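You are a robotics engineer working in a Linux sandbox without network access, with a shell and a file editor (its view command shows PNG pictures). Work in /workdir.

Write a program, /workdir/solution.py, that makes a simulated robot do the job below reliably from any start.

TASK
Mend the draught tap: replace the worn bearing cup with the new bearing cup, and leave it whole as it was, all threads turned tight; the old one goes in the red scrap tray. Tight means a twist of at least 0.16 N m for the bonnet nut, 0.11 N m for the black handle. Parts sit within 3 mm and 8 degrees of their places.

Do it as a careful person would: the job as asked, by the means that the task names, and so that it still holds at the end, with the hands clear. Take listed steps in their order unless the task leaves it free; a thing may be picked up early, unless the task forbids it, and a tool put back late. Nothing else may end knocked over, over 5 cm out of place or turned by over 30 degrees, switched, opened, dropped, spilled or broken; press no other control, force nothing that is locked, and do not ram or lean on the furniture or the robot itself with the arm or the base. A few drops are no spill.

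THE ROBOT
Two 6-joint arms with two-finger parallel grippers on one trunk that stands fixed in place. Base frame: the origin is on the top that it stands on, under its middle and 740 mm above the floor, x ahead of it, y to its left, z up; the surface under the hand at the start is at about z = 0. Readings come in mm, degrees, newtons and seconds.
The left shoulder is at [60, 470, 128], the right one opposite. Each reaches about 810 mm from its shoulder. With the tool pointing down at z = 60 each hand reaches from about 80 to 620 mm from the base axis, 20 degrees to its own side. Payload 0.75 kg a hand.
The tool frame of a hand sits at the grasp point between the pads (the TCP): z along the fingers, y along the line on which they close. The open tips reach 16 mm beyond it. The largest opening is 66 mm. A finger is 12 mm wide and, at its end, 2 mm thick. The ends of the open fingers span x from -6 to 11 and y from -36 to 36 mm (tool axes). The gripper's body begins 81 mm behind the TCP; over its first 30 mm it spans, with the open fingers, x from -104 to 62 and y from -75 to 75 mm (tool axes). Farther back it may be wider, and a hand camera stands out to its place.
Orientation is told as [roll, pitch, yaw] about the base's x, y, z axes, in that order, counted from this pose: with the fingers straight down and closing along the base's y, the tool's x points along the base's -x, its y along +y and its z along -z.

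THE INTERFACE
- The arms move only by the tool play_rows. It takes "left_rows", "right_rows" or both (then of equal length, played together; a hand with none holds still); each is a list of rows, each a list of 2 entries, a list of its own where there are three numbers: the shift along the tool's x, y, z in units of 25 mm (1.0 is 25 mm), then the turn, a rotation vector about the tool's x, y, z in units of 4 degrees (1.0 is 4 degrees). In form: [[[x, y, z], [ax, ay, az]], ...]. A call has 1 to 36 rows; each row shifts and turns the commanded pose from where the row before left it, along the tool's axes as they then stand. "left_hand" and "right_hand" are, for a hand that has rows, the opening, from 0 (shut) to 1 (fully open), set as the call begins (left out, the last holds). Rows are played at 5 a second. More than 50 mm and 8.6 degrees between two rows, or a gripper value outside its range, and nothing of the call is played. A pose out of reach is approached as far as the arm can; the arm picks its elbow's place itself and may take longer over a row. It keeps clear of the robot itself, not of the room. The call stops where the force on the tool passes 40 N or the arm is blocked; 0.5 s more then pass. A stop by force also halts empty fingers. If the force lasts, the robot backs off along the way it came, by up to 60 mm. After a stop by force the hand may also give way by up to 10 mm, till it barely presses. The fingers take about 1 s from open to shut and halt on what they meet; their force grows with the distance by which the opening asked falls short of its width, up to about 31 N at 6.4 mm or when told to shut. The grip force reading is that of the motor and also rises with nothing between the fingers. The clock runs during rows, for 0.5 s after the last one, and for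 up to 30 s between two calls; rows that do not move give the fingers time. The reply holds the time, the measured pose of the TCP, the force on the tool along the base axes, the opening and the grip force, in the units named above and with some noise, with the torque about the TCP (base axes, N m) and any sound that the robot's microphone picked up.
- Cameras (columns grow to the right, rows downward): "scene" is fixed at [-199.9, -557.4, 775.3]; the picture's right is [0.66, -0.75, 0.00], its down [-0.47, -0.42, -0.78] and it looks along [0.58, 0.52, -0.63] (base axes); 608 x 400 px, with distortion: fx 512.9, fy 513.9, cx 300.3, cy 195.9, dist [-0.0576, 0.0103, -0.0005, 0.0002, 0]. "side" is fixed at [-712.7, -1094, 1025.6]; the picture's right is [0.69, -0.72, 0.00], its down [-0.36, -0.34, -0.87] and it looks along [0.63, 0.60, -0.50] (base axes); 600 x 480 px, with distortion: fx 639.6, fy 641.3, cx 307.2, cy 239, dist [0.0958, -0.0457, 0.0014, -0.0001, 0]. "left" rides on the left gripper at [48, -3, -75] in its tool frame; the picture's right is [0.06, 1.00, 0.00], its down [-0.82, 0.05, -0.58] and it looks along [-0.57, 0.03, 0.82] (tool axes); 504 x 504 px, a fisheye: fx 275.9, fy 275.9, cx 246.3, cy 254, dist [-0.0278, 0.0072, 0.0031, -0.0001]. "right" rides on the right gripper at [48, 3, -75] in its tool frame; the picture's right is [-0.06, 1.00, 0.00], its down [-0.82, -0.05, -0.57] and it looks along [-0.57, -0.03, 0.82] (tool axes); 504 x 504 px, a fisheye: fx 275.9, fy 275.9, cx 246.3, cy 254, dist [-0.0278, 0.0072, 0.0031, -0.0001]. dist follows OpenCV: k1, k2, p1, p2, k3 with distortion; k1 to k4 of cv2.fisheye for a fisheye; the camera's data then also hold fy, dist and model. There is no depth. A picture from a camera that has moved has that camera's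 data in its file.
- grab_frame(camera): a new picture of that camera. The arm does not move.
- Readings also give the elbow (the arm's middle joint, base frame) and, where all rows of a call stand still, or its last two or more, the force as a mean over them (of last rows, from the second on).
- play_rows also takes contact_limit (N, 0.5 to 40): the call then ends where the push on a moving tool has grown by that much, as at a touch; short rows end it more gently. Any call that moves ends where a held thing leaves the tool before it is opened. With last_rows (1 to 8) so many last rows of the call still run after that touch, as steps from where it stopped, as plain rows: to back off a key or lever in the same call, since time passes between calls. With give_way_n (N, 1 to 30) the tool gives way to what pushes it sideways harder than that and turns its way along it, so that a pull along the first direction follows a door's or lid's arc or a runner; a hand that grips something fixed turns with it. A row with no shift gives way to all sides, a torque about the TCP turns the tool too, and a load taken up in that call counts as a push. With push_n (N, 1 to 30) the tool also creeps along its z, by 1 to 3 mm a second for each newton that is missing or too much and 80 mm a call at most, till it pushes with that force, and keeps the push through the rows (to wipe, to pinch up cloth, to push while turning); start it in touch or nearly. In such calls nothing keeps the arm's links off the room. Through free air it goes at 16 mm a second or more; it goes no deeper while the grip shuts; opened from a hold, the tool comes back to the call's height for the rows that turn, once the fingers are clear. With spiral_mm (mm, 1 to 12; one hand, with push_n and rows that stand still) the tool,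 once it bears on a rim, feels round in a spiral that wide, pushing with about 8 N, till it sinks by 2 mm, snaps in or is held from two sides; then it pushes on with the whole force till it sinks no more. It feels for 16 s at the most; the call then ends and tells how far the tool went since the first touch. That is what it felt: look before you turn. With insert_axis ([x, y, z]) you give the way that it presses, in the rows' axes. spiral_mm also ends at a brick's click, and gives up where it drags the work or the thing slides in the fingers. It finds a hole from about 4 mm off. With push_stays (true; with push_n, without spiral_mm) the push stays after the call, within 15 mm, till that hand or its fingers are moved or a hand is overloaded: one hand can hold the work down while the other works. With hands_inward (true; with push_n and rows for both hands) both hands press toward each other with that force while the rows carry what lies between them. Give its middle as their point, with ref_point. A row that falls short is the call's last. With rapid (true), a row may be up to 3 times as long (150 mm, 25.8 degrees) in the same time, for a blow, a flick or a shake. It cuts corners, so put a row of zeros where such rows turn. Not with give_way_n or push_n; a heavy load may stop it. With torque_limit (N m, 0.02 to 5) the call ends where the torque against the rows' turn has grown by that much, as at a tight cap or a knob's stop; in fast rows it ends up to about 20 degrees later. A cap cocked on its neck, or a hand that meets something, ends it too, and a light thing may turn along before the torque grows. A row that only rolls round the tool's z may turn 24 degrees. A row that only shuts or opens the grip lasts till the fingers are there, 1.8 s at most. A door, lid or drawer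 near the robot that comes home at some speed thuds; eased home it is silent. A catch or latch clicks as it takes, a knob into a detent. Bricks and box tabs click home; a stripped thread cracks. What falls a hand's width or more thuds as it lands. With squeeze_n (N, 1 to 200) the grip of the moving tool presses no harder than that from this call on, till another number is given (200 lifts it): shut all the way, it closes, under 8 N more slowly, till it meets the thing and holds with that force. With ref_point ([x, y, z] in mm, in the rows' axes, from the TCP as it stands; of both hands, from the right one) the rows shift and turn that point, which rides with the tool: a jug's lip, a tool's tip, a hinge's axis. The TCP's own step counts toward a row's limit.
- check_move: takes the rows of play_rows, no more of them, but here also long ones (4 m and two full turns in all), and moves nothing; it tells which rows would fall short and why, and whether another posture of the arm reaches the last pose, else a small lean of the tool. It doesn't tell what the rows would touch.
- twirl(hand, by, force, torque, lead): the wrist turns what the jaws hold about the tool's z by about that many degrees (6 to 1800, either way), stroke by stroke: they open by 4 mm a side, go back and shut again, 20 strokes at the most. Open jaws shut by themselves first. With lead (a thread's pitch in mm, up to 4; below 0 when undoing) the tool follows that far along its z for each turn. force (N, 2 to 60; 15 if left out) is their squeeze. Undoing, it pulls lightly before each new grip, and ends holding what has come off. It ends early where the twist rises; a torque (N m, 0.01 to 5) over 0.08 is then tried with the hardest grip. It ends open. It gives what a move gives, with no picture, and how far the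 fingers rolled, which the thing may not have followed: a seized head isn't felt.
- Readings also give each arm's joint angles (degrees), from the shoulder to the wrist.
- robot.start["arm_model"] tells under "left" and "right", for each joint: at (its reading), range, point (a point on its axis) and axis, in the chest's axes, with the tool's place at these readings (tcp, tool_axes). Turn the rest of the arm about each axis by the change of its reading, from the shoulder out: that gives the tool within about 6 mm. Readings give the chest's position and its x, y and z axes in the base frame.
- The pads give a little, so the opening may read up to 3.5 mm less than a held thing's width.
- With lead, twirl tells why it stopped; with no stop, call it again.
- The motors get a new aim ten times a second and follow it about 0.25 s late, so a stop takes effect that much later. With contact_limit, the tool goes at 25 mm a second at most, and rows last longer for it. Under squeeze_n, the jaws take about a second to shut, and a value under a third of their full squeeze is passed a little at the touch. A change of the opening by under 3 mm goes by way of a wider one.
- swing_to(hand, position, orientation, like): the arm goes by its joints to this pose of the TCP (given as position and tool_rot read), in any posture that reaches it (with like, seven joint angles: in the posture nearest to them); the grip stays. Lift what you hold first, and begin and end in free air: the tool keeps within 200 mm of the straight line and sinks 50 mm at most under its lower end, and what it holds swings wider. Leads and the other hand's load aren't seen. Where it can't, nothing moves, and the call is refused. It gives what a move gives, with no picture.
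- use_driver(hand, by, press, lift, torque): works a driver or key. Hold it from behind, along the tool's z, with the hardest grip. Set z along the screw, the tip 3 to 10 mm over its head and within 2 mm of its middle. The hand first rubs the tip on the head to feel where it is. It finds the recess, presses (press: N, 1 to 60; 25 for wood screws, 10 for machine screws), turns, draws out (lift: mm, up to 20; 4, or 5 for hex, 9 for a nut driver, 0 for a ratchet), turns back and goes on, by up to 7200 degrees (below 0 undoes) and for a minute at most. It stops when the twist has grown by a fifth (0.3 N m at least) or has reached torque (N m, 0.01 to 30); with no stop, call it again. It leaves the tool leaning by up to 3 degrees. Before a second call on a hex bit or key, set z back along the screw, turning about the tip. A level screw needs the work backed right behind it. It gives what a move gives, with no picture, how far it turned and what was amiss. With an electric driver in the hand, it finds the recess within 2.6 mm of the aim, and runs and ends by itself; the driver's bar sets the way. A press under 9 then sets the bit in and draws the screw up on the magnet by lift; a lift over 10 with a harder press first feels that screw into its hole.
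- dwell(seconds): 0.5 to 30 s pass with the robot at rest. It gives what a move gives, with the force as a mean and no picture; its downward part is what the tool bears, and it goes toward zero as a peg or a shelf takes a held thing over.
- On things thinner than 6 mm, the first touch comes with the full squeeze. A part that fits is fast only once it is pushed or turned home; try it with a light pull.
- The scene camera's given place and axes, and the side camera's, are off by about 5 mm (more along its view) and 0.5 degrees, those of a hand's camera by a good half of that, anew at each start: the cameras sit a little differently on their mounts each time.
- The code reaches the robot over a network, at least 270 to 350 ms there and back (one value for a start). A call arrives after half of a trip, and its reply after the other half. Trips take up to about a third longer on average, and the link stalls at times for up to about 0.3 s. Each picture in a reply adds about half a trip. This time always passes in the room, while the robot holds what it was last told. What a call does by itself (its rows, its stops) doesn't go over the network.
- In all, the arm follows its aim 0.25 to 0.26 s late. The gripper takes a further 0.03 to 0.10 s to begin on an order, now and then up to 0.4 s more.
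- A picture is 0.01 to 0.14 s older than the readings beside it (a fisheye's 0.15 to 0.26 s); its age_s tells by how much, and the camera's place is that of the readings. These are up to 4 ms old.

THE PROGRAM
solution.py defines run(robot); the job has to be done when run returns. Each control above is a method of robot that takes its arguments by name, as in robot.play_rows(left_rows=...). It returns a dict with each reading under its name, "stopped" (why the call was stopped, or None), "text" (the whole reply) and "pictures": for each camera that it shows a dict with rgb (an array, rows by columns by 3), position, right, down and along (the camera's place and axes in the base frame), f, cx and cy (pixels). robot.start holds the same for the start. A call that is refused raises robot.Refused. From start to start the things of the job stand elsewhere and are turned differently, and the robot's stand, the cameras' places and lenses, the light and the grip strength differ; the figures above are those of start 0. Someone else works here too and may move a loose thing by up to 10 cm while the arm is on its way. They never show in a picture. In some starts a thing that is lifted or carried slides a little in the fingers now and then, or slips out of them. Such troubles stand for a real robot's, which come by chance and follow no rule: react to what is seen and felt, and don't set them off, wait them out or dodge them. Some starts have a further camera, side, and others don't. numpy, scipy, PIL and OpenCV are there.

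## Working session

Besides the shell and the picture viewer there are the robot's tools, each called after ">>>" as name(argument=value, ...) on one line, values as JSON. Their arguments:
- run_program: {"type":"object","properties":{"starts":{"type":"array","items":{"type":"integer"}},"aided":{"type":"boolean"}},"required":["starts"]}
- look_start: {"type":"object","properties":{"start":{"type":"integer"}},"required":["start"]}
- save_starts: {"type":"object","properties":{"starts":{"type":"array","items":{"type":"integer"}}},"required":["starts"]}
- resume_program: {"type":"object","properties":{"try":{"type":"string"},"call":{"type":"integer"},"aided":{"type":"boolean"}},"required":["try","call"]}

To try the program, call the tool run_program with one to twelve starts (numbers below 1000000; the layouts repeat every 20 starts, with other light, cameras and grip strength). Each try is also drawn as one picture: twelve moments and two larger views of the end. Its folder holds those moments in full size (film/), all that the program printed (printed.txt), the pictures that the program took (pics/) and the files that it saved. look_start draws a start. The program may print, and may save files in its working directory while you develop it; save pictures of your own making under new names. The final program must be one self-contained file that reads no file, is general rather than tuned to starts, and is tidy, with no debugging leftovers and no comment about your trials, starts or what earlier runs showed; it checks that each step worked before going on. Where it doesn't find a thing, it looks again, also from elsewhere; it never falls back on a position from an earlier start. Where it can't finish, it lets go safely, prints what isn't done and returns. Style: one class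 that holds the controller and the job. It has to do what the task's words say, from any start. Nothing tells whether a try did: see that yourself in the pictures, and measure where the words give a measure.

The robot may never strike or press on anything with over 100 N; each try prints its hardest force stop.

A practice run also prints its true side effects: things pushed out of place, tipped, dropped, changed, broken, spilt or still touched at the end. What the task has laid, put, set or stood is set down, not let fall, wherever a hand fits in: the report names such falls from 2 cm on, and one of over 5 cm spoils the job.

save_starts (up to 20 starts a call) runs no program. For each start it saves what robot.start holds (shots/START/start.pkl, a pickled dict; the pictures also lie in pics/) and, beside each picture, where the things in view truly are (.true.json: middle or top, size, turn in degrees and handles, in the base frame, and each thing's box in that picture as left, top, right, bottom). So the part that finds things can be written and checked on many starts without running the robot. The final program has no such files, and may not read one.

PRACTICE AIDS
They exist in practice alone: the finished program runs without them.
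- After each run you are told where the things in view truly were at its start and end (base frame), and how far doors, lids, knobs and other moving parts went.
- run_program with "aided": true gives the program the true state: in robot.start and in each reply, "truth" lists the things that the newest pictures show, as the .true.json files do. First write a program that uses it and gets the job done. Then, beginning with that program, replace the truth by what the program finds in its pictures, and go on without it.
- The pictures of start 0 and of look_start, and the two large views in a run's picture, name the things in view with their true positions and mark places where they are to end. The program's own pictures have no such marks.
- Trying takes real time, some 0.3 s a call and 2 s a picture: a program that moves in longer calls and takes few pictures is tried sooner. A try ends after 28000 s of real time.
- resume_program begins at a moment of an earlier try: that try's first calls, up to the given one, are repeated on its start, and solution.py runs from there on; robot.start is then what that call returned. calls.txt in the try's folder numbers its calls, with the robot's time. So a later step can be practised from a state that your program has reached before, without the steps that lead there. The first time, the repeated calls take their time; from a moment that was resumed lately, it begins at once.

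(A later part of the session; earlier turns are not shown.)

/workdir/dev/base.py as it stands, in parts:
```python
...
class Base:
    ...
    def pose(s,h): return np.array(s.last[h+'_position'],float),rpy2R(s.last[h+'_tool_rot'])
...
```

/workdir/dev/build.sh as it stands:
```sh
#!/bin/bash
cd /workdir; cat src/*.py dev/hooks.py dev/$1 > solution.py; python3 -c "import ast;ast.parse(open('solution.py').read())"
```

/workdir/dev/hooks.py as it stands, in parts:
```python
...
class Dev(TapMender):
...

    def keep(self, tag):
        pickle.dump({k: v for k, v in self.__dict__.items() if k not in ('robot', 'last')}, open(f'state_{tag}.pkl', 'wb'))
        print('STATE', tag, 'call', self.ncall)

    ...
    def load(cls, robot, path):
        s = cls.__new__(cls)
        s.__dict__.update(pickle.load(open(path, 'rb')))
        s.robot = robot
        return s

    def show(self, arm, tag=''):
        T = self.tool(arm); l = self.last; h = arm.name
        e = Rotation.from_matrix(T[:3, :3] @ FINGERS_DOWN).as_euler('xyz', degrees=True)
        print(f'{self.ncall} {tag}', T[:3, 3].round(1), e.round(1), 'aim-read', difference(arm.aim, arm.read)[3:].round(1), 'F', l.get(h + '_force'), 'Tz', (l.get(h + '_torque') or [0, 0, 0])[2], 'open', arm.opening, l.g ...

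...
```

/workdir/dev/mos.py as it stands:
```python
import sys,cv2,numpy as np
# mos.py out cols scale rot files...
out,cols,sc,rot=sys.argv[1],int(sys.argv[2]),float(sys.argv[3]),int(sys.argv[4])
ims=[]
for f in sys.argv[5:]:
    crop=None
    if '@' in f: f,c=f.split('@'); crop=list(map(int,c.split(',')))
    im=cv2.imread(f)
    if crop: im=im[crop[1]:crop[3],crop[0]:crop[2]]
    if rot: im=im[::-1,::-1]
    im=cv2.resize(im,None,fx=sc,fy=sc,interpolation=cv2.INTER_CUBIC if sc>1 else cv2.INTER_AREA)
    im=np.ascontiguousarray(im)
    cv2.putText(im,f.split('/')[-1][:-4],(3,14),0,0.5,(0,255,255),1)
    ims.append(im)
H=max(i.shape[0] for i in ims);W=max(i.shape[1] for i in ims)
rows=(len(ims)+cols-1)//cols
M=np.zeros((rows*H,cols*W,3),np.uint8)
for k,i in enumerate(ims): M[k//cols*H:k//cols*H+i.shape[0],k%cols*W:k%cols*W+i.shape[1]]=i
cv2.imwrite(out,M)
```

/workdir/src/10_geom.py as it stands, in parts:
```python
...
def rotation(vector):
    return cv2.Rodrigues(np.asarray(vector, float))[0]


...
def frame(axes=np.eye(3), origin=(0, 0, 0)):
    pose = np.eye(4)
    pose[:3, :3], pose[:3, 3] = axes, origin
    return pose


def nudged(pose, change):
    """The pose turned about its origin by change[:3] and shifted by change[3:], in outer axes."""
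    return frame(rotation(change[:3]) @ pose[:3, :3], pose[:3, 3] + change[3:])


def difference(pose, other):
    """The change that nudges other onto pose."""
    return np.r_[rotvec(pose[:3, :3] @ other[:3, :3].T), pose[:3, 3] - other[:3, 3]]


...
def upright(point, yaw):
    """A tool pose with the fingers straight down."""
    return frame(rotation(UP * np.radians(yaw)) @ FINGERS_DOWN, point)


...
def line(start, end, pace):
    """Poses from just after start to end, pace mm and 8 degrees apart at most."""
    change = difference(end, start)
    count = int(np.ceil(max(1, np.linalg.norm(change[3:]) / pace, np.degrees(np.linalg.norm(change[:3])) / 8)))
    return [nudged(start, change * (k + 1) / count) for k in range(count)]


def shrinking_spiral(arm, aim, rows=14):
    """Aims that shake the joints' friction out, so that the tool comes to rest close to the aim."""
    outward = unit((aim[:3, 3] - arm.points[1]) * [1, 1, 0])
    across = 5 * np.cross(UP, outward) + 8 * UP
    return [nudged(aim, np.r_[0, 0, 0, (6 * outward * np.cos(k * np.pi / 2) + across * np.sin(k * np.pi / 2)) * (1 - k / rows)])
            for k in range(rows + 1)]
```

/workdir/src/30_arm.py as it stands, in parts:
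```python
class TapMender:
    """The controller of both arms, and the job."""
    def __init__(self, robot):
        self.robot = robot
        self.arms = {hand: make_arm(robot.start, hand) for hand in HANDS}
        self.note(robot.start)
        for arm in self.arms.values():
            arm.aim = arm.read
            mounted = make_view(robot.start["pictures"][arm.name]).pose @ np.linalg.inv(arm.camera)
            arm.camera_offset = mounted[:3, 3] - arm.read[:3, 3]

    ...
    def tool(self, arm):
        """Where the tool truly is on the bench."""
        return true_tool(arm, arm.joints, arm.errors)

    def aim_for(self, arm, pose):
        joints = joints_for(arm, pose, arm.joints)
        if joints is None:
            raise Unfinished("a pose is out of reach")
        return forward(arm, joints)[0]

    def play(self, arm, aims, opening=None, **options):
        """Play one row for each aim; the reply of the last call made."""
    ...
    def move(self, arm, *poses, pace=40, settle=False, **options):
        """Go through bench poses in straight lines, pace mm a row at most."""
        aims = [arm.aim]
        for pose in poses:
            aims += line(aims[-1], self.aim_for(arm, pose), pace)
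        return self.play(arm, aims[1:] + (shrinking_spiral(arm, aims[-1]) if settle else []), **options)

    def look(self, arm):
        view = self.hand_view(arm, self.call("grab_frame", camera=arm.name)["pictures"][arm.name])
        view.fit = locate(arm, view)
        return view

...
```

>>> run_program(starts=[0], aided=true)

```text
start 0: the program ran to its end; ended at 116 s after 25 calls; force stops 0; side effects: none; picture: runs/005_start0/film.png
truly, at the start (base frame, mm): new bearing cup middle [401.0, -24.0, 9.0], turned 54.0 degrees; brass collar middle [345.0, 70.0, 130.0], turned -90.0 degrees; bonnet nut middle [345.0, 70.0, 109.0], turned -90.0 degrees; black handle middle [345.0, 70.0, 174.0], turned -90.0 degrees; tap scrap top [208.0, -101.0, 4.0], turned 129.0 degrees; red scrap tray middle [208.0, -101.0, 14.0], turned 129.0 degrees; peg board middle [345.0, 320.0, 16.0], turned -90.0 degrees; leaflet middle [595.0, -271.0, 133.0], turned -100.0 degrees
truly, at the end (base frame, mm): new bearing cup middle [401.0, -24.0, 9.0], turned 54.0 degrees; brass collar middle [346.0, 71.0, 130.0], turned -90.0 degrees; bonnet nut middle [345.0, 70.0, 109.0], turned -90.0 degrees; black handle middle [347.0, 72.0, 174.0], turned -86.0 degrees; tap scrap top [208.0, -101.0, 4.0], turned 129.0 degrees; red scrap tray middle [208.0, -101.0, 14.0], turned 129.0 degrees; peg board middle [345.0, 320.0, 16.0], turned -90.0 degrees; leaflet middle [595.0, -271.0, 133.0], turned -100.0 degrees
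mount True
20 above [  1.6  -0.4 236.3] [0.6 0.1 0.2] aim-read [-1.6  0.4  3.8] F [-0.4, 0.5, -0.6] Tz 0.0 open 65.9 0.1 q6 59
STATE above call 21
22 at [  2.5   0.  184.6] [ 0.7  0.2 -0.2] aim-read [-0.5  0.   5.5] F [0.2, -1.2, -1.0] Tz -0.04 open 65.9 0.0 q6 59
STATE at call 23
  [24 t=115.2] twirl {'hand': 'left', 'by': -720, 'force': 15, 'lead': -1.5} | fingers rolled: -20.0 strokes: 3
t: 115.2
left_position: [345.6, 61.8, 163.2]
left_tool_rot: [0.5, 2.1, 120.4]
left_force: [-0.6, -0.1, 0.6]
left_mean force: [0.17, -0.43, 0.93]
left_torque: [-0.03, -0.02, -0.05]
left_opening: 65.9
left_finger_force: 0.1
left_joint angles: [54.7, 27.4, 0.0, 63.4, 0.7, 87.1, 175.1]
left_elbow: [169.9, 317.1, 366.9]
right_position: [258.2, -331.3, 279.9]
right_tool_rot: [0.5, 0.1, -0.1]
right_force: [0.2, 0.3, 0.1]
right_mean force: [0.24, -0.13, -0.01]
right_torque: [0.02, -0.02, 0.03]
right_opening: 66.0
right_finger_force: 0.0
right_joint angles: [34.6, -21.5, 0.0, 101.8, 0.5, 99.5, 34.7]
right_elbow: [14.5, -499.2, 430.6]
chest position: [0.1, -0.1, 128.0]
chest axes: [[1.0, 0.0, 0.0], [0.0, 1.0, 0.0], [0.0, 0.0, 1.0]]
fingers rolled: -20.0
strokes: 3
24 twirled [  3.7  -1.9 160.9] [  0.2  -0.6 116.3] aim-read [0. 0. 0.] F [-0.6, -0.1, 0.6] Tz -0.05 open 65.9 0.1 q6 175
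STATE tw1 call 25
```

View /workdir/runs/005_start0/film.png

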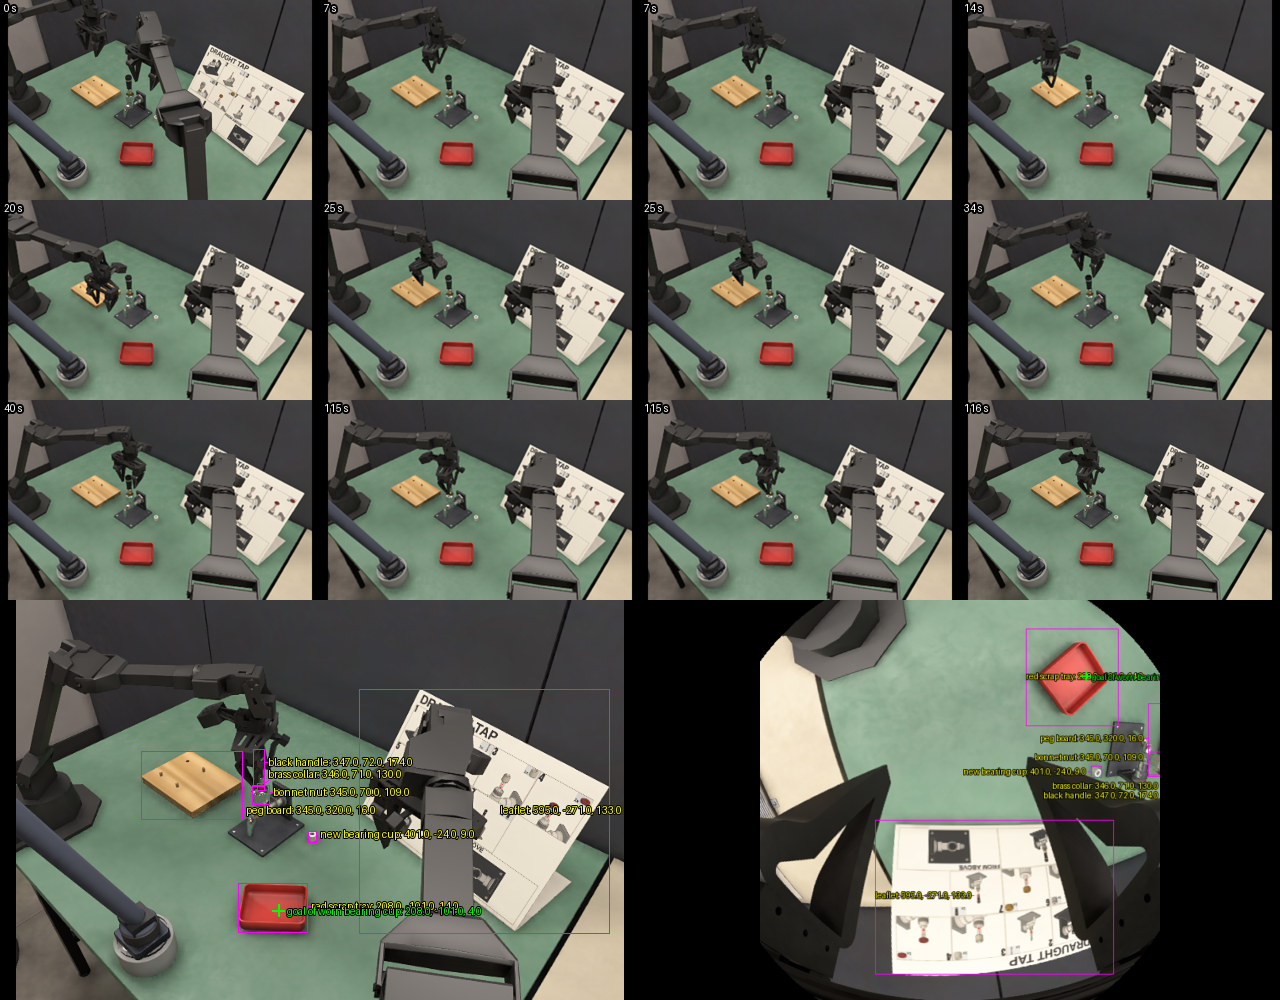

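```bash
cd /workdir/runs/005_start0 && cat calls.txt | tail -8; ls . film; python3 ../../dev/mos.py ../../dev/a.png 3 1 1 v021_above.png v023_at.png v025_tw.png
```

```text
18 27.4 s play_rows
19 27.7 s grab_frame
20 34.2 s play_rows
21 34.8 s grab_frame
22 39.6 s play_rows
23 39.9 s grab_frame
24 115.2 s twirl
25 115.6 s grab_frame
.:
calls.txt
film
film.png
pics
printed.txt
solution.py
state_above.pkl
state_at.pkl
state_tw1.pkl
v009_cal.pkl
v009_cal.png
v011_cal.pkl
v011_cal.png
v013_cal.pkl
v013_cal.png
v015_cal.pkl
v015_cal.png
v017_cal.pkl
v017_cal.png
v019_cal.pkl
v019_cal.png
v021_above.pkl
v021_above.png
v023_at.pkl
v023_at.png
v025_tw.pkl
v025_tw.png

film:
00_0s.png
01_7s.png
02_7s.png
03_14s.png
04_20s.png
05_25s.png
06_25s.png
07_34s.png
08_40s.png
09_115s.png
10_115s.png
11_116s.png
```

View /workdir/dev/a.png

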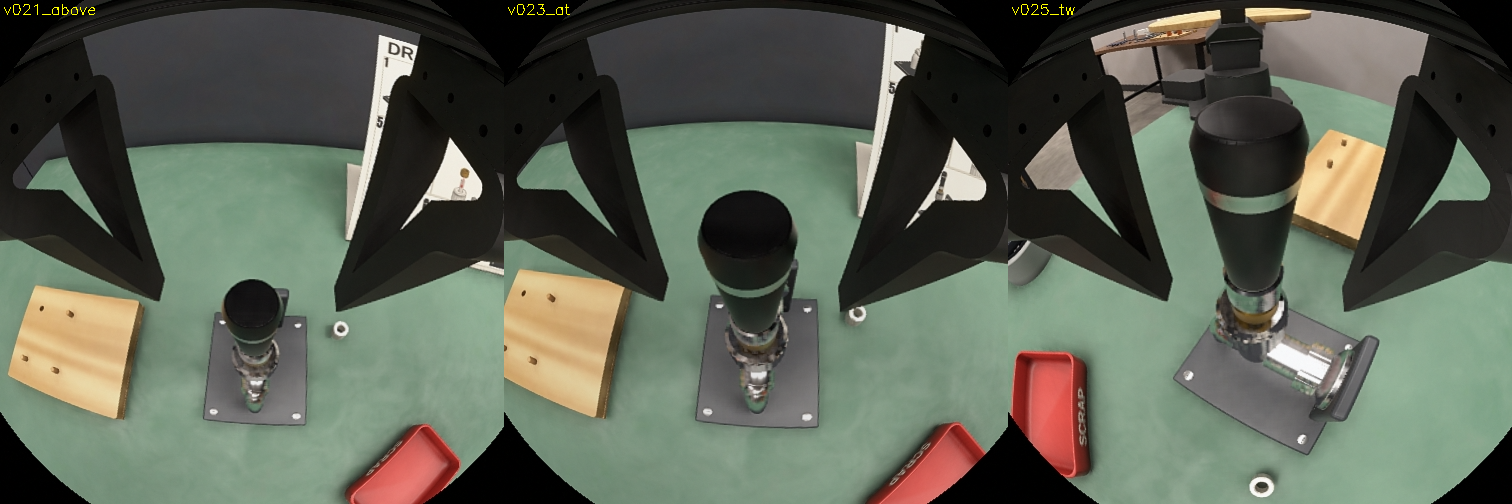

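```bash
cd /workdir && cat > dev/x2.py <<'EOF'


def roll(s, arm, deg, rise=0.0, rate=24, **kw):
    n = int(np.ceil(abs(deg) / rate - 1e-9)); a = arm.aim
    aims = [a @ frame(rotation([0, 0, -np.radians(deg) * (k + 1) / n]), [0, 0, -rise * (k + 1) / n]) for k in range(n)]
    return s.play(arm, aims, **kw)

def run(robot):
    s = Dev.load(robot, '/workdir/runs/005_start0/state_above.pkl'); arm = s.work; h = arm.name
    s.move(arm, upright([0.5, 0, 203], 0), pace=15, settle=True); s.show(arm, 'at')
    for stroke in range(4):
        roll(s, arm, -165 - np.degrees(arm.joints[5]), rate=23.9); s.show(arm, 'back')
        s.play(arm, [arm.aim], opening=0); s.show(arm, 'shut')
        for k in range(6):
            roll(s, arm, 55, rate=12); s.show(arm, 'roll')
        print(s.T['black handle']['centre'], s.T['black handle']['yaw'])
        s.look(arm, 'st'); print(s.T['black handle'])
        s.keep(f'st{stroke}')
        if stroke == 1: break
        s.play(arm, [arm.aim], opening=40); s.show(arm, 'open')
EOF
dev/build.sh x2.py
```

```text
(no output)
```

>>> resume_program(try="runs/005_start0", call=21, aided=true)

```text
start 0: the program ran to its end; ended at 73 s after 20 calls; force stops 0; side effects: tap handle is still touched; picture: runs/006_start0/film.png
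truly, at the start (base frame, mm): new bearing cup middle [401.0, -24.0, 9.0], turned 54.0 degrees; brass collar middle [345.0, 70.0, 130.0], turned -90.0 degrees; bonnet nut middle [345.0, 70.0, 109.0], turned -90.0 degrees; black handle middle [345.0, 70.0, 174.0], turned -90.0 degrees; tap scrap top [208.0, -101.0, 4.0], turned 129.0 degrees; red scrap tray middle [208.0, -101.0, 14.0], turned 129.0 degrees; peg board middle [345.0, 320.0, 16.0], turned -90.0 degrees; leaflet middle [595.0, -271.0, 133.0], turned -100.0 degrees
truly, at the end (base frame, mm): new bearing cup middle [401.0, -24.0, 9.0], turned 54.0 degrees; brass collar middle [345.0, 70.0, 130.0], turned -90.0 degrees; bonnet nut middle [345.0, 70.0, 109.0], turned -90.0 degrees; black handle middle [345.0, 70.0, 177.0], turned -153.0 degrees; tap scrap top [208.0, -101.0, 4.0], turned 129.0 degrees; red scrap tray middle [208.0, -101.0, 14.0], turned 129.0 degrees; peg board middle [345.0, 320.0, 16.0], turned -90.0 degrees; leaflet middle [595.0, -271.0, 133.0], turned -100.0 degrees
0.8, 1.2, -1.8] Tz 0.04 open 65.9 0.1 q6 59
23 back [  1.8  -0.  198.8] [ -0.4  -0.5 136.6] aim-read [-1.4  0.1  4.3] F [0.6, -1.9, 1.3] Tz 0.08 open 65.9 0.1 q6 -164
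24 shut [  1.4   0.3 198.9] [ -0.4  -0.7 136.4] aim-read [-1.  -0.2  4.2] F [-3.9, 4.9, 0.9] Tz -0.01 open 22.4 30.6 q6 -165
25 roll [  0.6   0.3 199.1] [  -0.8   -0.2 -169.5] aim-read [-0.2 -0.2  4. ] F [0.0, 1.1, 0.1] Tz -0.02 open 23.0 30.9 q6 -111
26 roll [ -0.2   0.3 199.3] [  -0.8    0.5 -114.5] aim-read [ 0.6 -0.2  3.9] F [-0.3, -1.0, -0.1] Tz -0.07 open 23.0 30.8 q6 -55
27 roll [ -0.8  -0.6 199.5] [ -0.1   0.8 -59.6] aim-read [1.2 0.7 3.6] F [1.8, -1.9, 0.9] Tz -0.07 open 23.0 31.2 q6 -1
28 roll [ -0.8  -1.7 199.8] [ 0.3  0.4 -4.6] aim-read [1.2 1.8 3.3] F [-0.9, -1.3, 1.0] Tz -0.04 open 23.0 30.8 q6 55
29 roll [  0.4  -2.2 200.1] [ 0.3 -0.1 50.5] aim-read [0.  2.3 2.9] F [2.8, -3.8, 2.8] Tz -0.09 open 23.0 30.5 q6 110
30 roll [  0.9  -1.6 200.2] [ -0.1  -0.4 105.5] aim-read [-0.5  1.7  2.9] F [3.0, -4.3, 3.6] Tz -0.08 open 23.0 31.0 q6 165
[346.0, 70.0, 175.0] -121.0
{'name': 'black handle', 'centre': [346.0, 70.0, 175.0], 'size': [26.0, 26.0, 75.0], 'yaw': -121.0, 'tilt': 1, 'foot_top_z': [138.0, 213.0]}
STATE st0 call 31
32 open [  1.3  -1.5 200.2] [ -0.2  -0.3 105.9] aim-read [-1.   1.7  2.9] F [1.2, -0.9, 0.2] Tz -0.04 open 39.9 0.0 q6 165
33 back [  0.1  -0.6 200.8] [ -0.2  -0.5 136.6] aim-read [0.2 0.8 2.4] F [-1.6, 1.6, -0.2] Tz 0.05 open 39.9 0.1 q6 -164
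34 shut [  0.6  -0.6 200.9] [ -0.3  -0.4 136.2] aim-read [-0.3  0.8  2.3] F [-1.3, 1.7, 0.6] Tz 0.01 open 22.4 30.8 q6 -165
35 roll [  1.   -0.5 201. ] [  -0.5    0.1 -169.5] aim-read [-0.7  0.7  2.2] F [3.3, -5.0, 5.9] Tz -0.07 open 22.4 30.8 q6 -110
36 roll [  0.5  -0.2 201.1] [  -0.3    0.5 -114.8] aim-read [-0.2  0.4  2.1] F [0.2, -1.6, 2.5] Tz -0.08 open 22.4 30.6 q6 -56
37 roll [ -0.2  -0.3 201.4] [  0.    0.5 -59.6] aim-read [0.5 0.5 1.8] F [0.5, -1.6, 2.1] Tz -0.07 open 22.4 30.8 q6 0
38 roll [ -0.1  -0.6 201.5] [ 0.4  0.2 -4.7] aim-read [0.4 0.8 1.6] F [1.5, -3.4, 5.7] Tz -0.08 open 22.4 31.5 q6 54
39 roll [ -0.1  -0.6 201.7] [ 0.4 -0.1 50.5] aim-read [0.4 0.8 1.4] F [1.4, -2.4, 5.3] Tz -0.05 open 22.4 30.3 q6 110
40 roll [  0.2  -0.9 202. ] [  0.1  -0.3 105.1] aim-read [0.1 1.1 1.1] F [-0.7, 1.3, -1.1] Tz -0.1 open 22.4 30.7 q6 164
[345.0, 71.0, 177.0] -153.0
{'name': 'black handle', 'centre': [345.0, 70.0, 177.0], 'size': [26.0, 26.0, 75.0], 'yaw': -153.0, 'tilt': 0, 'foot_top_z': [139.0, 214.0]}
STATE st1 call 41
```

```bash
cd /workdir && cat >> dev/hooks.py <<'EOF'


def roll(s, arm, deg, rise=0.0, rate=23.9, **kw):
    n = int(np.ceil(abs(deg) / rate - 1e-9)); a = arm.aim
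    aims = [a @ frame(rotation([0, 0, -np.radians(deg) * (k + 1) / n]), [0, 0, -rise * (k + 1) / n]) for k in range(n)]
    return s.play(arm, aims, **kw)

def shift(s, arm, d, pace=10, hold=0, **kw):
    e = nudged(arm.aim, np.r_[0, 0, 0, d])
    return s.play(arm, line(arm.aim, e, pace) + [e] * hold, **kw)
EOF
cat > dev/x2.py <<'EOF'


def run(robot):
    s = Dev.load(robot, '/workdir/runs/006_start0/state_st1.pkl'); arm = s.work; h = arm.name
    for stroke in range(6):
        z0 = s.tool(arm)[2, 3]
        shift(s, arm, [0, 0, 12], pace=6); s.show(arm, 'pull')
        if s.tool(arm)[2, 3] - z0 > 5: break
        shift(s, arm, [0, 0, -12], pace=6); s.show(arm, 'unpull')
        s.play(arm, [arm.aim], opening=40)
        roll(s, arm, -165 - np.degrees(arm.joints[5])); s.show(arm, 'back')
        s.play(arm, [arm.aim], opening=0); s.show(arm, 'shut')
        roll(s, arm, 330, rise=1.4); s.show(arm, 'roll')
        s.look(arm, 'st'); print(s.T['black handle'])
    s.keep('free')
    shift(s, arm, [0, 0, 25], pace=6); s.show(arm, 'up'); s.look(arm, 'up')
    s.move(arm, upright([-40, 40, 240], 105), pace=15); s.show(arm, 'side'); s.look(arm, 'side')
    s.keep('lifted')
EOF
dev/build.sh x2.py
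```

```text
(no output)
```

>>> resume_program(try="runs/006_start0", call=41, aided=true)

```text
start 0: the program ran to its end; ended at 117 s after 26 calls; force stops 0; side effects: tap handle is still touched; picture: runs/007_start0/film.png
truly, at the start (base frame, mm): new bearing cup middle [401.0, -24.0, 9.0], turned 54.0 degrees; brass collar middle [345.0, 70.0, 130.0], turned -90.0 degrees; bonnet nut middle [345.0, 70.0, 109.0], turned -90.0 degrees; black handle middle [345.0, 70.0, 174.0], turned -90.0 degrees; tap scrap top [208.0, -101.0, 4.0], turned 129.0 degrees; red scrap tray middle [208.0, -101.0, 14.0], turned 129.0 degrees; peg board middle [345.0, 320.0, 16.0], turned -90.0 degrees; leaflet middle [595.0, -271.0, 133.0], turned -100.0 degrees
truly, at the end (base frame, mm): ball lever middle [345.0, 71.0, 111.0], turned -87.0 degrees; new bearing cup middle [401.0, -24.0, 9.0], turned 54.0 degrees; brass collar middle [346.0, 71.0, 130.0], turned -90.0 degrees; bonnet nut middle [345.0, 70.0, 109.0], turned -90.0 degrees; black handle middle [309.0, 111.0, 211.0], turned 114.0 degrees; tap scrap top [208.0, -101.0, 4.0], turned 129.0 degrees; peg board middle [345.0, 320.0, 16.0], turned -90.0 degrees; red scrap tray middle [208.0, -101.0, 14.0], turned 129.0 degrees; leaflet middle [595.0, -271.0, 133.0], turned -100.0 degrees
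  1.2] F [3.2, -5.1, 7.0] Tz -0.08 open 22.7 31.2 q6 165
45 back [  0.8  -0.9 201.4] [ -0.1  -0.3 136.9] aim-read [-0.6  1.3  1.8] F [2.2, -2.0, 1.3] Tz 0.08 open 39.4 0.0 q6 -164
46 shut [  1.6  -1.  201.6] [ -0.2  -0.1 136.5] aim-read [-1.4  1.4  1.6] F [2.9, -2.9, 3.2] Tz 0.03 open 22.6 31.3 q6 -164
47 roll [ -0.5  -0.8 203. ] [  0.3  -0.3 105.8] aim-read [0.7 1.2 1.6] F [-1.7, 2.5, -1.1] Tz -0.08 open 22.6 30.3 q6 165
{'name': 'black handle', 'centre': [345.0, 71.0, 178.0], 'size': [26.0, 26.0, 75.0], 'yaw': 176.0, 'tilt': 1, 'foot_top_z': [140.0, 216.0]}
49 pull [ -0.9   1.3 203.4] [  0.5  -1.4 106. ] aim-read [ 1.1 -0.8 13.5] F [-5.9, 7.3, -14.8] Tz -0.09 open 22.6 31.0 q6 165
50 unpull [  0.2  -1.5 202.6] [  0.2  -0.3 106. ] aim-read [0.  1.9 2.1] F [2.5, -6.2, 5.6] Tz -0.07 open 22.6 30.7 q6 165
52 back [  0.5   0.4 201.1] [ -0.4  -0.7 136.9] aim-read [-0.3  0.   3.7] F [-1.1, 1.2, -1.1] Tz 0.04 open 39.6 0.0 q6 -164
53 shut [  0.    0.1 201.2] [ -0.2  -0.8 136.2] aim-read [0.2 0.3 3.6] F [-3.5, 3.3, -0.8] Tz 0.04 open 22.5 31.2 q6 -165
54 roll [ -0.1  -0.9 202.6] [  0.2  -0.4 105.2] aim-read [0.3 1.4 3.5] F [-0.3, -0.4, 1.1] Tz -0.12 open 22.5 30.8 q6 164
{'name': 'black handle', 'centre': [345.0, 70.0, 179.0], 'size': [26.0, 26.0, 75.0], 'yaw': 145.0, 'tilt': 0, 'foot_top_z': [142.0, 217.0]}
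56 pull [ -0.3   1.4 203.7] [  0.6  -1.7 105.4] aim-read [ 0.5 -0.8 14.7] F [-5.7, 7.8, -16.1] Tz -0.11 open 22.5 30.8 q6 164
57 unpull [  0.3  -1.4 203.1] [  0.4  -0.4 105.4] aim-read [-0.1  2.   3.1] F [3.9, -5.6, 4.4] Tz -0.06 open 22.5 31.2 q6 165
59 back [  1.7  -0.3 202.2] [ -0.3  -0.5 137.3] aim-read [-1.5  0.9  4. ] F [2.4, -3.7, 1.8] Tz 0.07 open 40.2 0.1 q6 -164
60 shut [  0.8  -0.  202. ] [ -0.2  -0.6 136.7] aim-read [-0.6  0.6  4.2] F [-0.9, 1.1, -0.7] Tz 0.12 open 22.4 30.6 q6 -164
61 roll [  0.8   0.3 203.8] [  0.1  -0.6 105.8] aim-read [-0.6  0.3  3.8] F [0.2, -0.3, -0.7] Tz -0.05 open 22.4 30.6 q6 165
{'name': 'black handle', 'centre': [346.0, 71.0, 181.0], 'size': [26.0, 26.0, 75.0], 'yaw': 114.0, 'tilt': 0, 'foot_top_z': [143.0, 219.0]}
63 pull [ -0.1   1.7 215.4] [  0.   -0.5 106.2] aim-read [ 0.3 -1.1  4.3] F [-2.8, 5.5, -3.4] Tz -0.06 open 22.4 31.4 q6 165
STATE free call 63
64 up [ -0.2   1.9 243.3] [  0.   -0.2 106.2] aim-read [ 0.4 -1.3  1.3] F [-4.8, 8.0, -4.2] Tz -0.07 open 22.4 30.4 q6 165
66 side [-35.4  39.4 234.5] [  0.2  -0.8 105.5] aim-read [-4.7  0.5  5.6] F [4.2, -5.8, 2.2] Tz -0.01 open 22.4 31.1 q6 166
STATE lifted call 67
```

```bash
cd /workdir/runs/007_start0 && python3 ../../dev/mos.py ../../dev/a.png 2 1.5 1 v065_up.png v067_side.png; python3 -c "
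import pickle
for t in pickle.load(open('v067_side.pkl','rb'))['truth']: print(t)"
```

```text
{'name': 'ball lever', 'centre': [345.0, 71.0, 111.0], 'size': [16.0, 16.0, 78.0], 'yaw': -87.0, 'tilt': 1, 'foot_top_z': [72.0, 150.0]}
{'name': 'new bearing cup', 'centre': [401.0, -24.0, 9.0], 'size': [18.0, 18.0, 17.0], 'yaw': 54.0, 'tilt': 0, 'foot_top_z': [0.0, 17.0]}
{'name': 'brass collar', 'centre': [346.0, 71.0, 130.0], 'size': [20.0, 20.0, 12.0], 'yaw': -90.0, 'tilt': 0, 'foot_top_z': [124.0, 136.0]}
{'name': 'bonnet nut', 'centre': [345.0, 70.0, 109.0], 'size': [34.0, 34.0, 31.0], 'yaw': -90.0, 'tilt': 0, 'foot_top_z': [93.0, 124.0]}
{'name': 'black handle', 'centre': [309.0, 111.0, 211.0], 'size': [26.0, 26.0, 75.0], 'yaw': 114.0, 'tilt': 0, 'foot_top_z': [173.0, 249.0]}
{'name': 'tap scrap', 'top': [208.0, -101.0, 4.0], 'size': [114.0, 84.0], 'yaw': 129.0}
{'name': 'peg board', 'centre': [345.0, 320.0, 16.0], 'size': [200.0, 150.0, 31.0], 'yaw': -90.0, 'tilt': 0, 'foot_top_z': [0.0, 31.0]}
{'name': 'red scrap tray', 'centre': [208.0, -101.0, 14.0], 'size': [120.0, 90.0, 28.0], 'yaw': 129.0, 'tilt': 0, 'foot_top_z': [0.0, 28.0]}
{'name': 'leaflet', 'centre': [595.0, -271.0, 133.0], 'size': [420.0, 193.0, 265.0], 'yaw': -100.0, 'tilt': 0, 'foot_top_z': [0.0, 265.0]}
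```

View /workdir/dev/a.png

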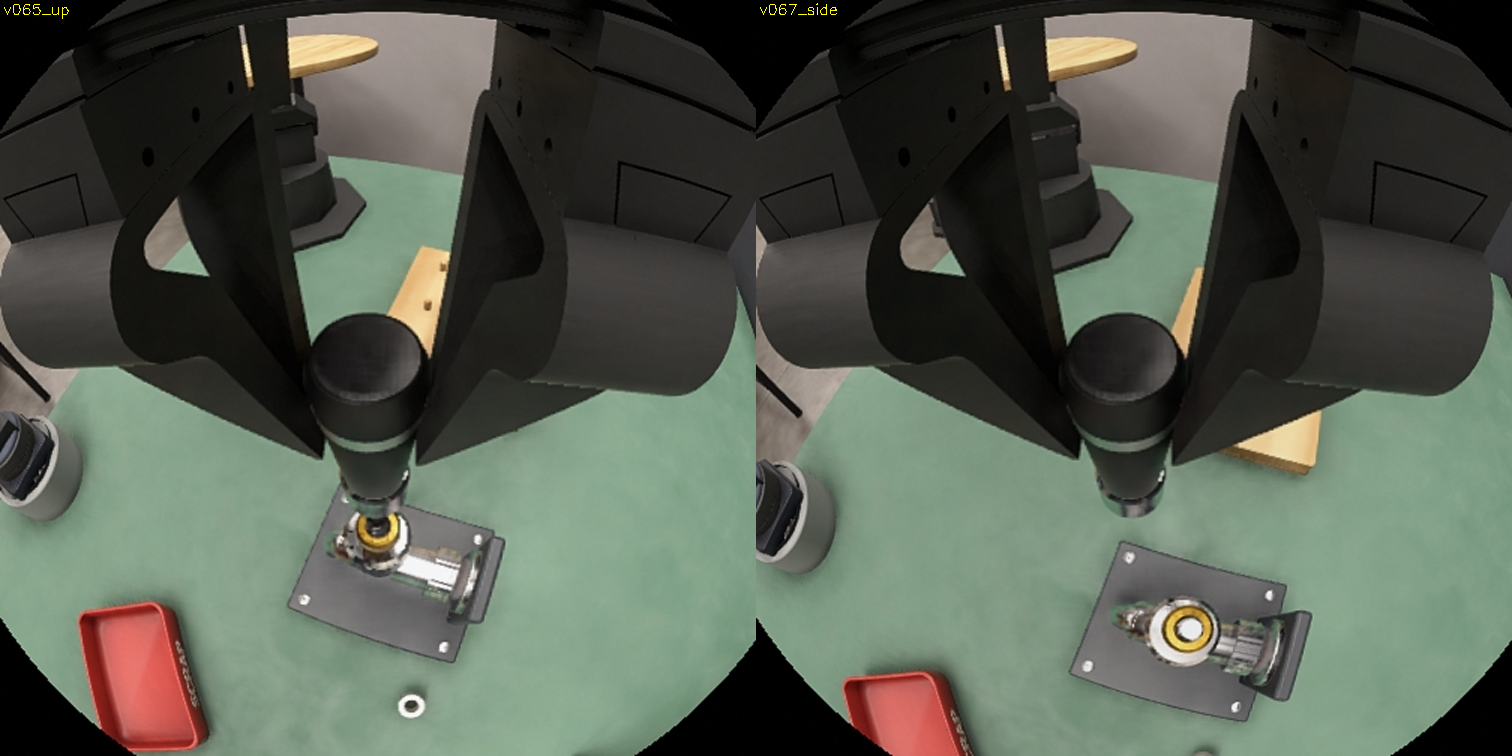

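```bash
cd /workdir && cat > dev/x2.py <<'EOF'


def run(robot):
    s = Dev.load(robot, '/workdir/runs/007_start0/state_lifted.pkl'); arm = s.work; h = arm.name
    s.move(arm, upright([-190, 170, 234], 0), upright([-190, 170, 85], 0)); s.show(arm, 'over'); s.look(arm, 'over')
    r = shift(s, arm, [0, 0, -35], pace=4, contact_limit=4); s.show(arm, 'down'); s.look(arm, 'down'); print(s.T['black handle'])
    s.play(arm, [arm.aim], opening=50); s.show(arm, 'open')
    shift(s, arm, [0, 0, 60], pace=20); s.look(arm, 'left'); print(s.T['black handle'])
    s.move(arm, upright([-100, 60, 200], 0), opening=66)
    P = upright([0, 0, 190], 0); s.move(arm, P, P); s.look(arm, 'stem')
    P = upright([0, 0, 160], 0); s.move(arm, P, P); s.look(arm, 'stem')
    P = upright([0, 0, 145], 0); s.move(arm, P, settle=True); s.look(arm, 'stem')
    P = upright([0, 0, 137], 0); s.move(arm, P, settle=True); s.show(arm, 'at')
    s.keep('collar')
    s.play(arm, [arm.aim], opening=0); s.show(arm, 'shut'); s.look(arm, 'shut')
    shift(s, arm, [0, 0, 12], pace=4); s.show(arm, 'pull'); s.look(arm, 'pull'); print(s.T['brass collar'])
    s.keep('pulled')
EOF
dev/build.sh x2.py
```

```text
(no output)
```

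>>> resume_program(try="runs/007_start0", call=67, aided=true)

```text
start 0: the program ran to its end; ended at 147 s after 19 calls; force stops 0; side effects: tap bonnet is still touched; picture: runs/008_start0/film.png
truly, at the start (base frame, mm): new bearing cup middle [401.0, -24.0, 9.0], turned 54.0 degrees; brass collar middle [345.0, 70.0, 130.0], turned -90.0 degrees; bonnet nut middle [345.0, 70.0, 109.0], turned -90.0 degrees; black handle middle [345.0, 70.0, 174.0], turned -90.0 degrees; tap scrap top [208.0, -101.0, 4.0], turned 129.0 degrees; red scrap tray middle [208.0, -101.0, 14.0], turned 129.0 degrees; peg board middle [345.0, 320.0, 16.0], turned -90.0 degrees; leaflet middle [595.0, -271.0, 133.0], turned -100.0 degrees
truly, at the end (base frame, mm): ball lever middle [345.0, 71.0, 111.0], turned -86.0 degrees; new bearing cup middle [401.0, -24.0, 9.0], turned 54.0 degrees; brass collar middle [345.0, 71.0, 130.0], turned -90.0 degrees; bonnet nut middle [345.0, 70.0, 109.0], turned -90.0 degrees; black handle middle [159.0, 239.0, 38.0], turned 8.0 degrees; tap scrap top [208.0, -101.0, 4.0], turned 129.0 degrees; red scrap tray middle [208.0, -101.0, 14.0], turned 129.0 degrees; peg board middle [345.0, 320.0, 16.0], turned -90.0 degrees; leaflet middle [595.0, -271.0, 133.0], turned -100.0 degrees
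68 over [-187.   170.    88.3] [-0.6 -0.5  0.2] aim-read [-3.  -0.1 -3.4] F [-0.4, -0.6, 1.6] Tz 0.03 open 22.4 30.8 q6 73
  [70 t=123.7] play_rows {'contact_limit': 4} | left joints allow a turn about the tool's z of: [240.0, -100.0] stopped in row 9 (left hand): the force on the tool changed by as much as was asked; the commanded pose now lies on the row's line, as far along as the tool got
70 down [-186.5  169.    60.4] [-0.7 -0.6 -0. ] aim-read [0. 0. 0.] F [1.6, -1.2, 0.6] Tz -0.05 open 22.4 30.6 q6 73
{'name': 'black handle', 'centre': [159.0, 238.0, 38.0], 'size': [26.0, 26.0, 75.0], 'yaw': 8.0, 'tilt': 0, 'foot_top_z': [0.0, 75.0]}
72 open [-186.5  170.5   60.4] [-0.3 -0.6 -0. ] aim-read [ 0.1 -1.5  0.1] F [2.0, -1.0, -0.4] Tz -0.06 open 50.4 0.1 q6 73
{'name': 'black handle', 'centre': [159.0, 239.0, 38.0], 'size': [26.0, 26.0, 75.0], 'yaw': 8.0, 'tilt': 0, 'foot_top_z': [0.0, 75.0]}
82 at [ -2.3  -0.1 129.5] [ 1.3  0.8 -0.2] aim-read [2.3 0.2 7.8] F [-0.1, 0.2, -0.5] Tz 0.05 open 66.2 0.1 q6 59
STATE collar call 82
83 shut [ -2.7  -0.5 129.6] [ 1.2  0.9 -0.2] aim-read [2.7 0.6 7.7] F [0.9, -2.7, 1.1] Tz 0.03 open 33.1 31.1 q6 59
85 pull [ -2.6  -0.4 129.9] [ 1.4  1.  -0.2] aim-read [ 2.7  0.5 19.5] F [-1.2, 0.2, -16.5] Tz 0.05 open 33.1 30.9 q6 59
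{'name': 'brass collar', 'centre': [345.0, 71.0, 130.0], 'size': [20.0, 20.0, 12.0], 'yaw': -90.0, 'tilt': 0, 'foot_top_z': [124.0, 136.0]}
STATE pulled call 86
```

```bash
cd /workdir/runs/008_start0 && ls *.png; python3 ../../dev/mos.py ../../dev/a.png 3 2.5 1 v077_stem.png@150,100,350,300 v079_stem.png@150,100,350,300 v081_stem.png@150,100,350,300 v084_shut.png@150,100,350,300 v071_down.png@150,100,350,300 v074_left.png@150,100,350,300
```

```text
film.png
v069_over.png
v071_down.png
v074_left.png
v077_stem.png
v079_stem.png
v081_stem.png
v084_shut.png
v086_pull.png
```

View /workdir/dev/a.png

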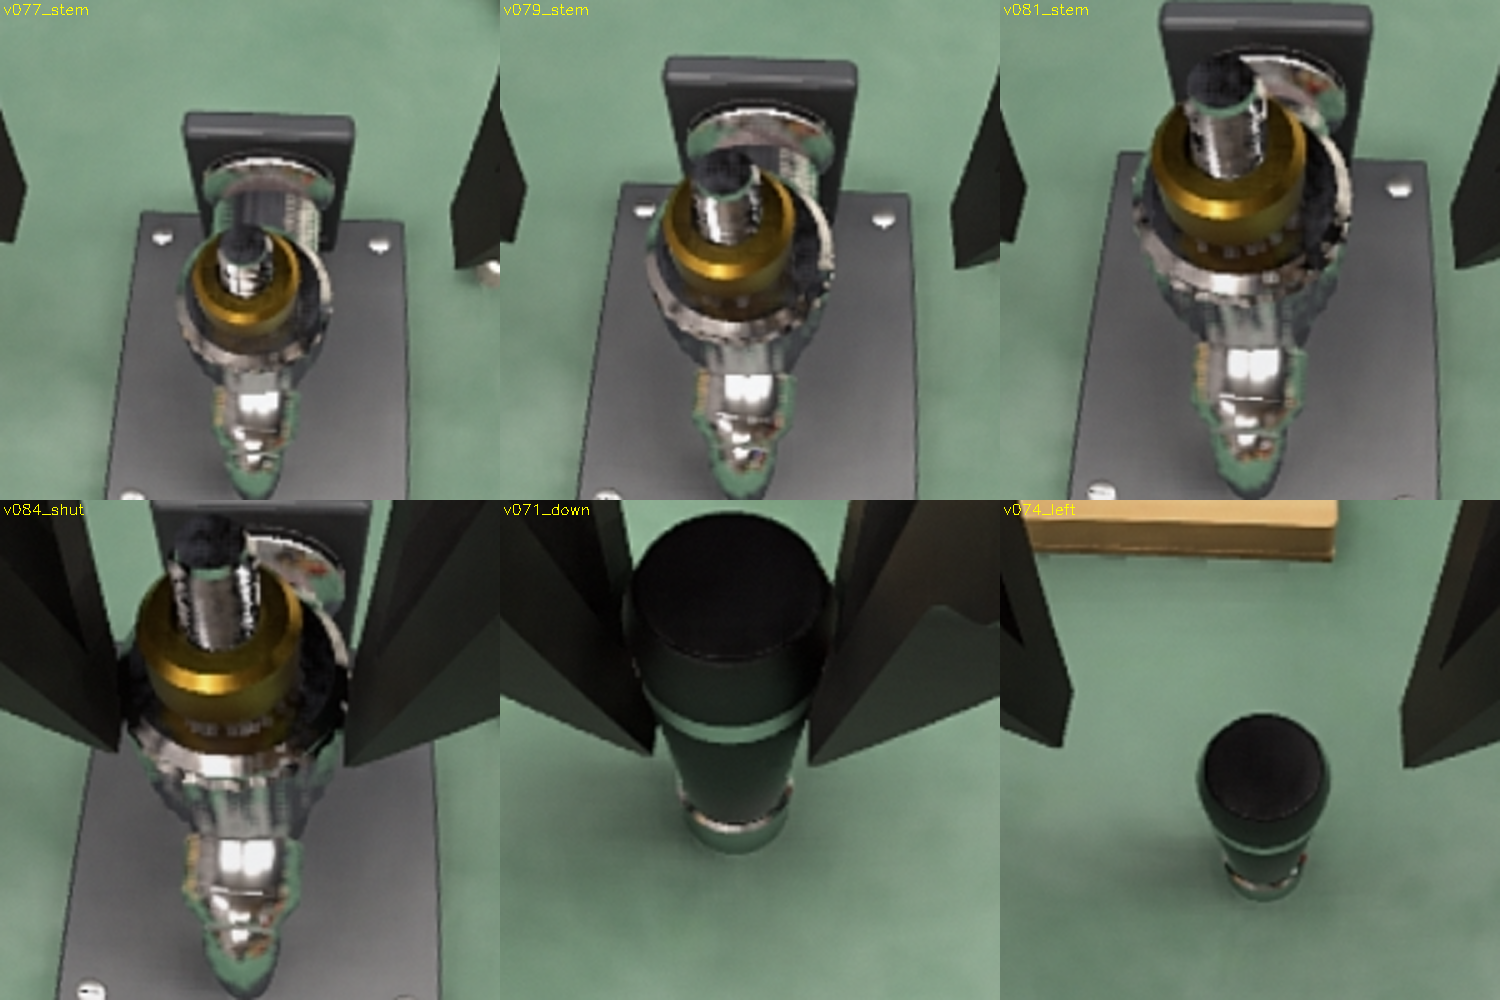

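```bash
cd /workdir && python3 - <<'EOF'
import re
s=open('src/30_arm.py').read()
s=s.replace('''    def look(self, arm):''','''    def settle_at(self, arm, pose, within=0.6, tries=4, **options):
        """Come to rest at a bench pose, correcting the aim by what the readings still miss."""
        goal = self.aim_for(arm, pose)
        for _ in range(tries):
            aim = nudged(goal, arm.droop)
            reply = self.play(arm, line(arm.aim, aim, 20) + shrinking_spiral(arm, aim), **options)
            miss = difference(goal, arm.read)
            if reply["stopped"]:
                break
            arm.droop = arm.droop + miss * [0.7, 0.7, 0.7, 1, 1, 1]
            if np.linalg.norm(miss[3:] * [1, 1, 0.5]) < within:
                break
        return miss

    def look(self, arm):''')
s=s.replace("            arm.aim = arm.read\n","            arm.aim, arm.droop = arm.read, np.zeros(6)\n")
open('src/30_arm.py','w').write(s)
s=open('dev/hooks.py').read()
s=s.replace('''    def keep(self, tag):''','''    def settle_at(self, arm, pose, *a, **k):
        n = self.ncall
        m = TapMender.settle_at(self, arm, pose, *a, **k)
        print(f'  settle {pose[:3,3].round(1)} n={self.ncall-n} miss', m * [57, 57, 57, 1, 1, 1], 'droop', arm.droop * [57, 57, 57, 1, 1, 1])
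        return m

    def keep(self, tag):''')
s=s.replace("        s.robot = robot\n","        s.robot = robot\n        for a in s.arms.values(): a.__dict__.setdefault('droop', np.zeros(6))\n")
open('dev/hooks.py','w').write(s)
EOF
cat > dev/x2.py <<'EOF'


def run(robot):
    s = Dev.load(robot, '/workdir/runs/008_start0/state_collar.pkl'); arm = s.work; h = arm.name
    s.settle_at(arm, upright([0, 0.5, 142.5], 0))
    s.play(arm, [arm.aim], opening=0); s.show(arm, 'shut'); s.look(arm, 'shut')
    shift(s, arm, [0, 0, 12], pace=4); s.show(arm, 'pull'); s.look(arm, 'pull'); print(s.T['brass collar'])
    if s.T['brass collar']['centre'][2] < 134: return
    shift(s, arm, [0, 0, 30], pace=6); s.show(arm, 'up'); s.look(arm, 'up'); print(s.T['brass collar'], s.T['ball lever'])
    s.keep('collar_up')
    s.move(arm, upright([-190, 100, 190], 0), upright([-190, 100, 45], 0)); s.show(arm, 'over'); s.look(arm, 'over')
    r = shift(s, arm, [0, 0, -40], pace=4, contact_limit=4); s.show(arm, 'down'); s.look(arm, 'down'); print(s.T['brass collar'])
    s.play(arm, [arm.aim], opening=50); s.show(arm, 'open')
    shift(s, arm, [0, 0, 30], pace=20); s.look(arm, 'left'); print(s.T['brass collar'])
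    s.move(arm, upright([-190, 100, 190], 0), upright([0, 0, 190], 0), opening=66)
    s.settle_at(arm, upright([0, 0, 150], 0)); s.look(arm, 'nut')
    s.settle_at(arm, upright([0, 0, 118], 0)); s.look(arm, 'nut')
    s.keep('nut')
    for stroke in range(7):
        roll(s, arm, -165 - np.degrees(arm.joints[5])); s.show(arm, 'back')
        s.play(arm, [arm.aim], opening=0); s.show(arm, 'shut')
        roll(s, arm, 330, rise=1.4); s.show(arm, 'roll')
        s.look(arm, 'st'); print(s.T['bonnet nut'])
        z0 = s.tool(arm)[2, 3]
        shift(s, arm, [0, 0, 12], pace=6); s.show(arm, 'pull')
        if s.tool(arm)[2, 3] - z0 > 5: break
        shift(s, arm, [0, 0, -12], pace=6)
        s.play(arm, [arm.aim], opening=50)
    s.keep('nutfree')
EOF
dev/build.sh x2.py
```

```text
(no output)
```

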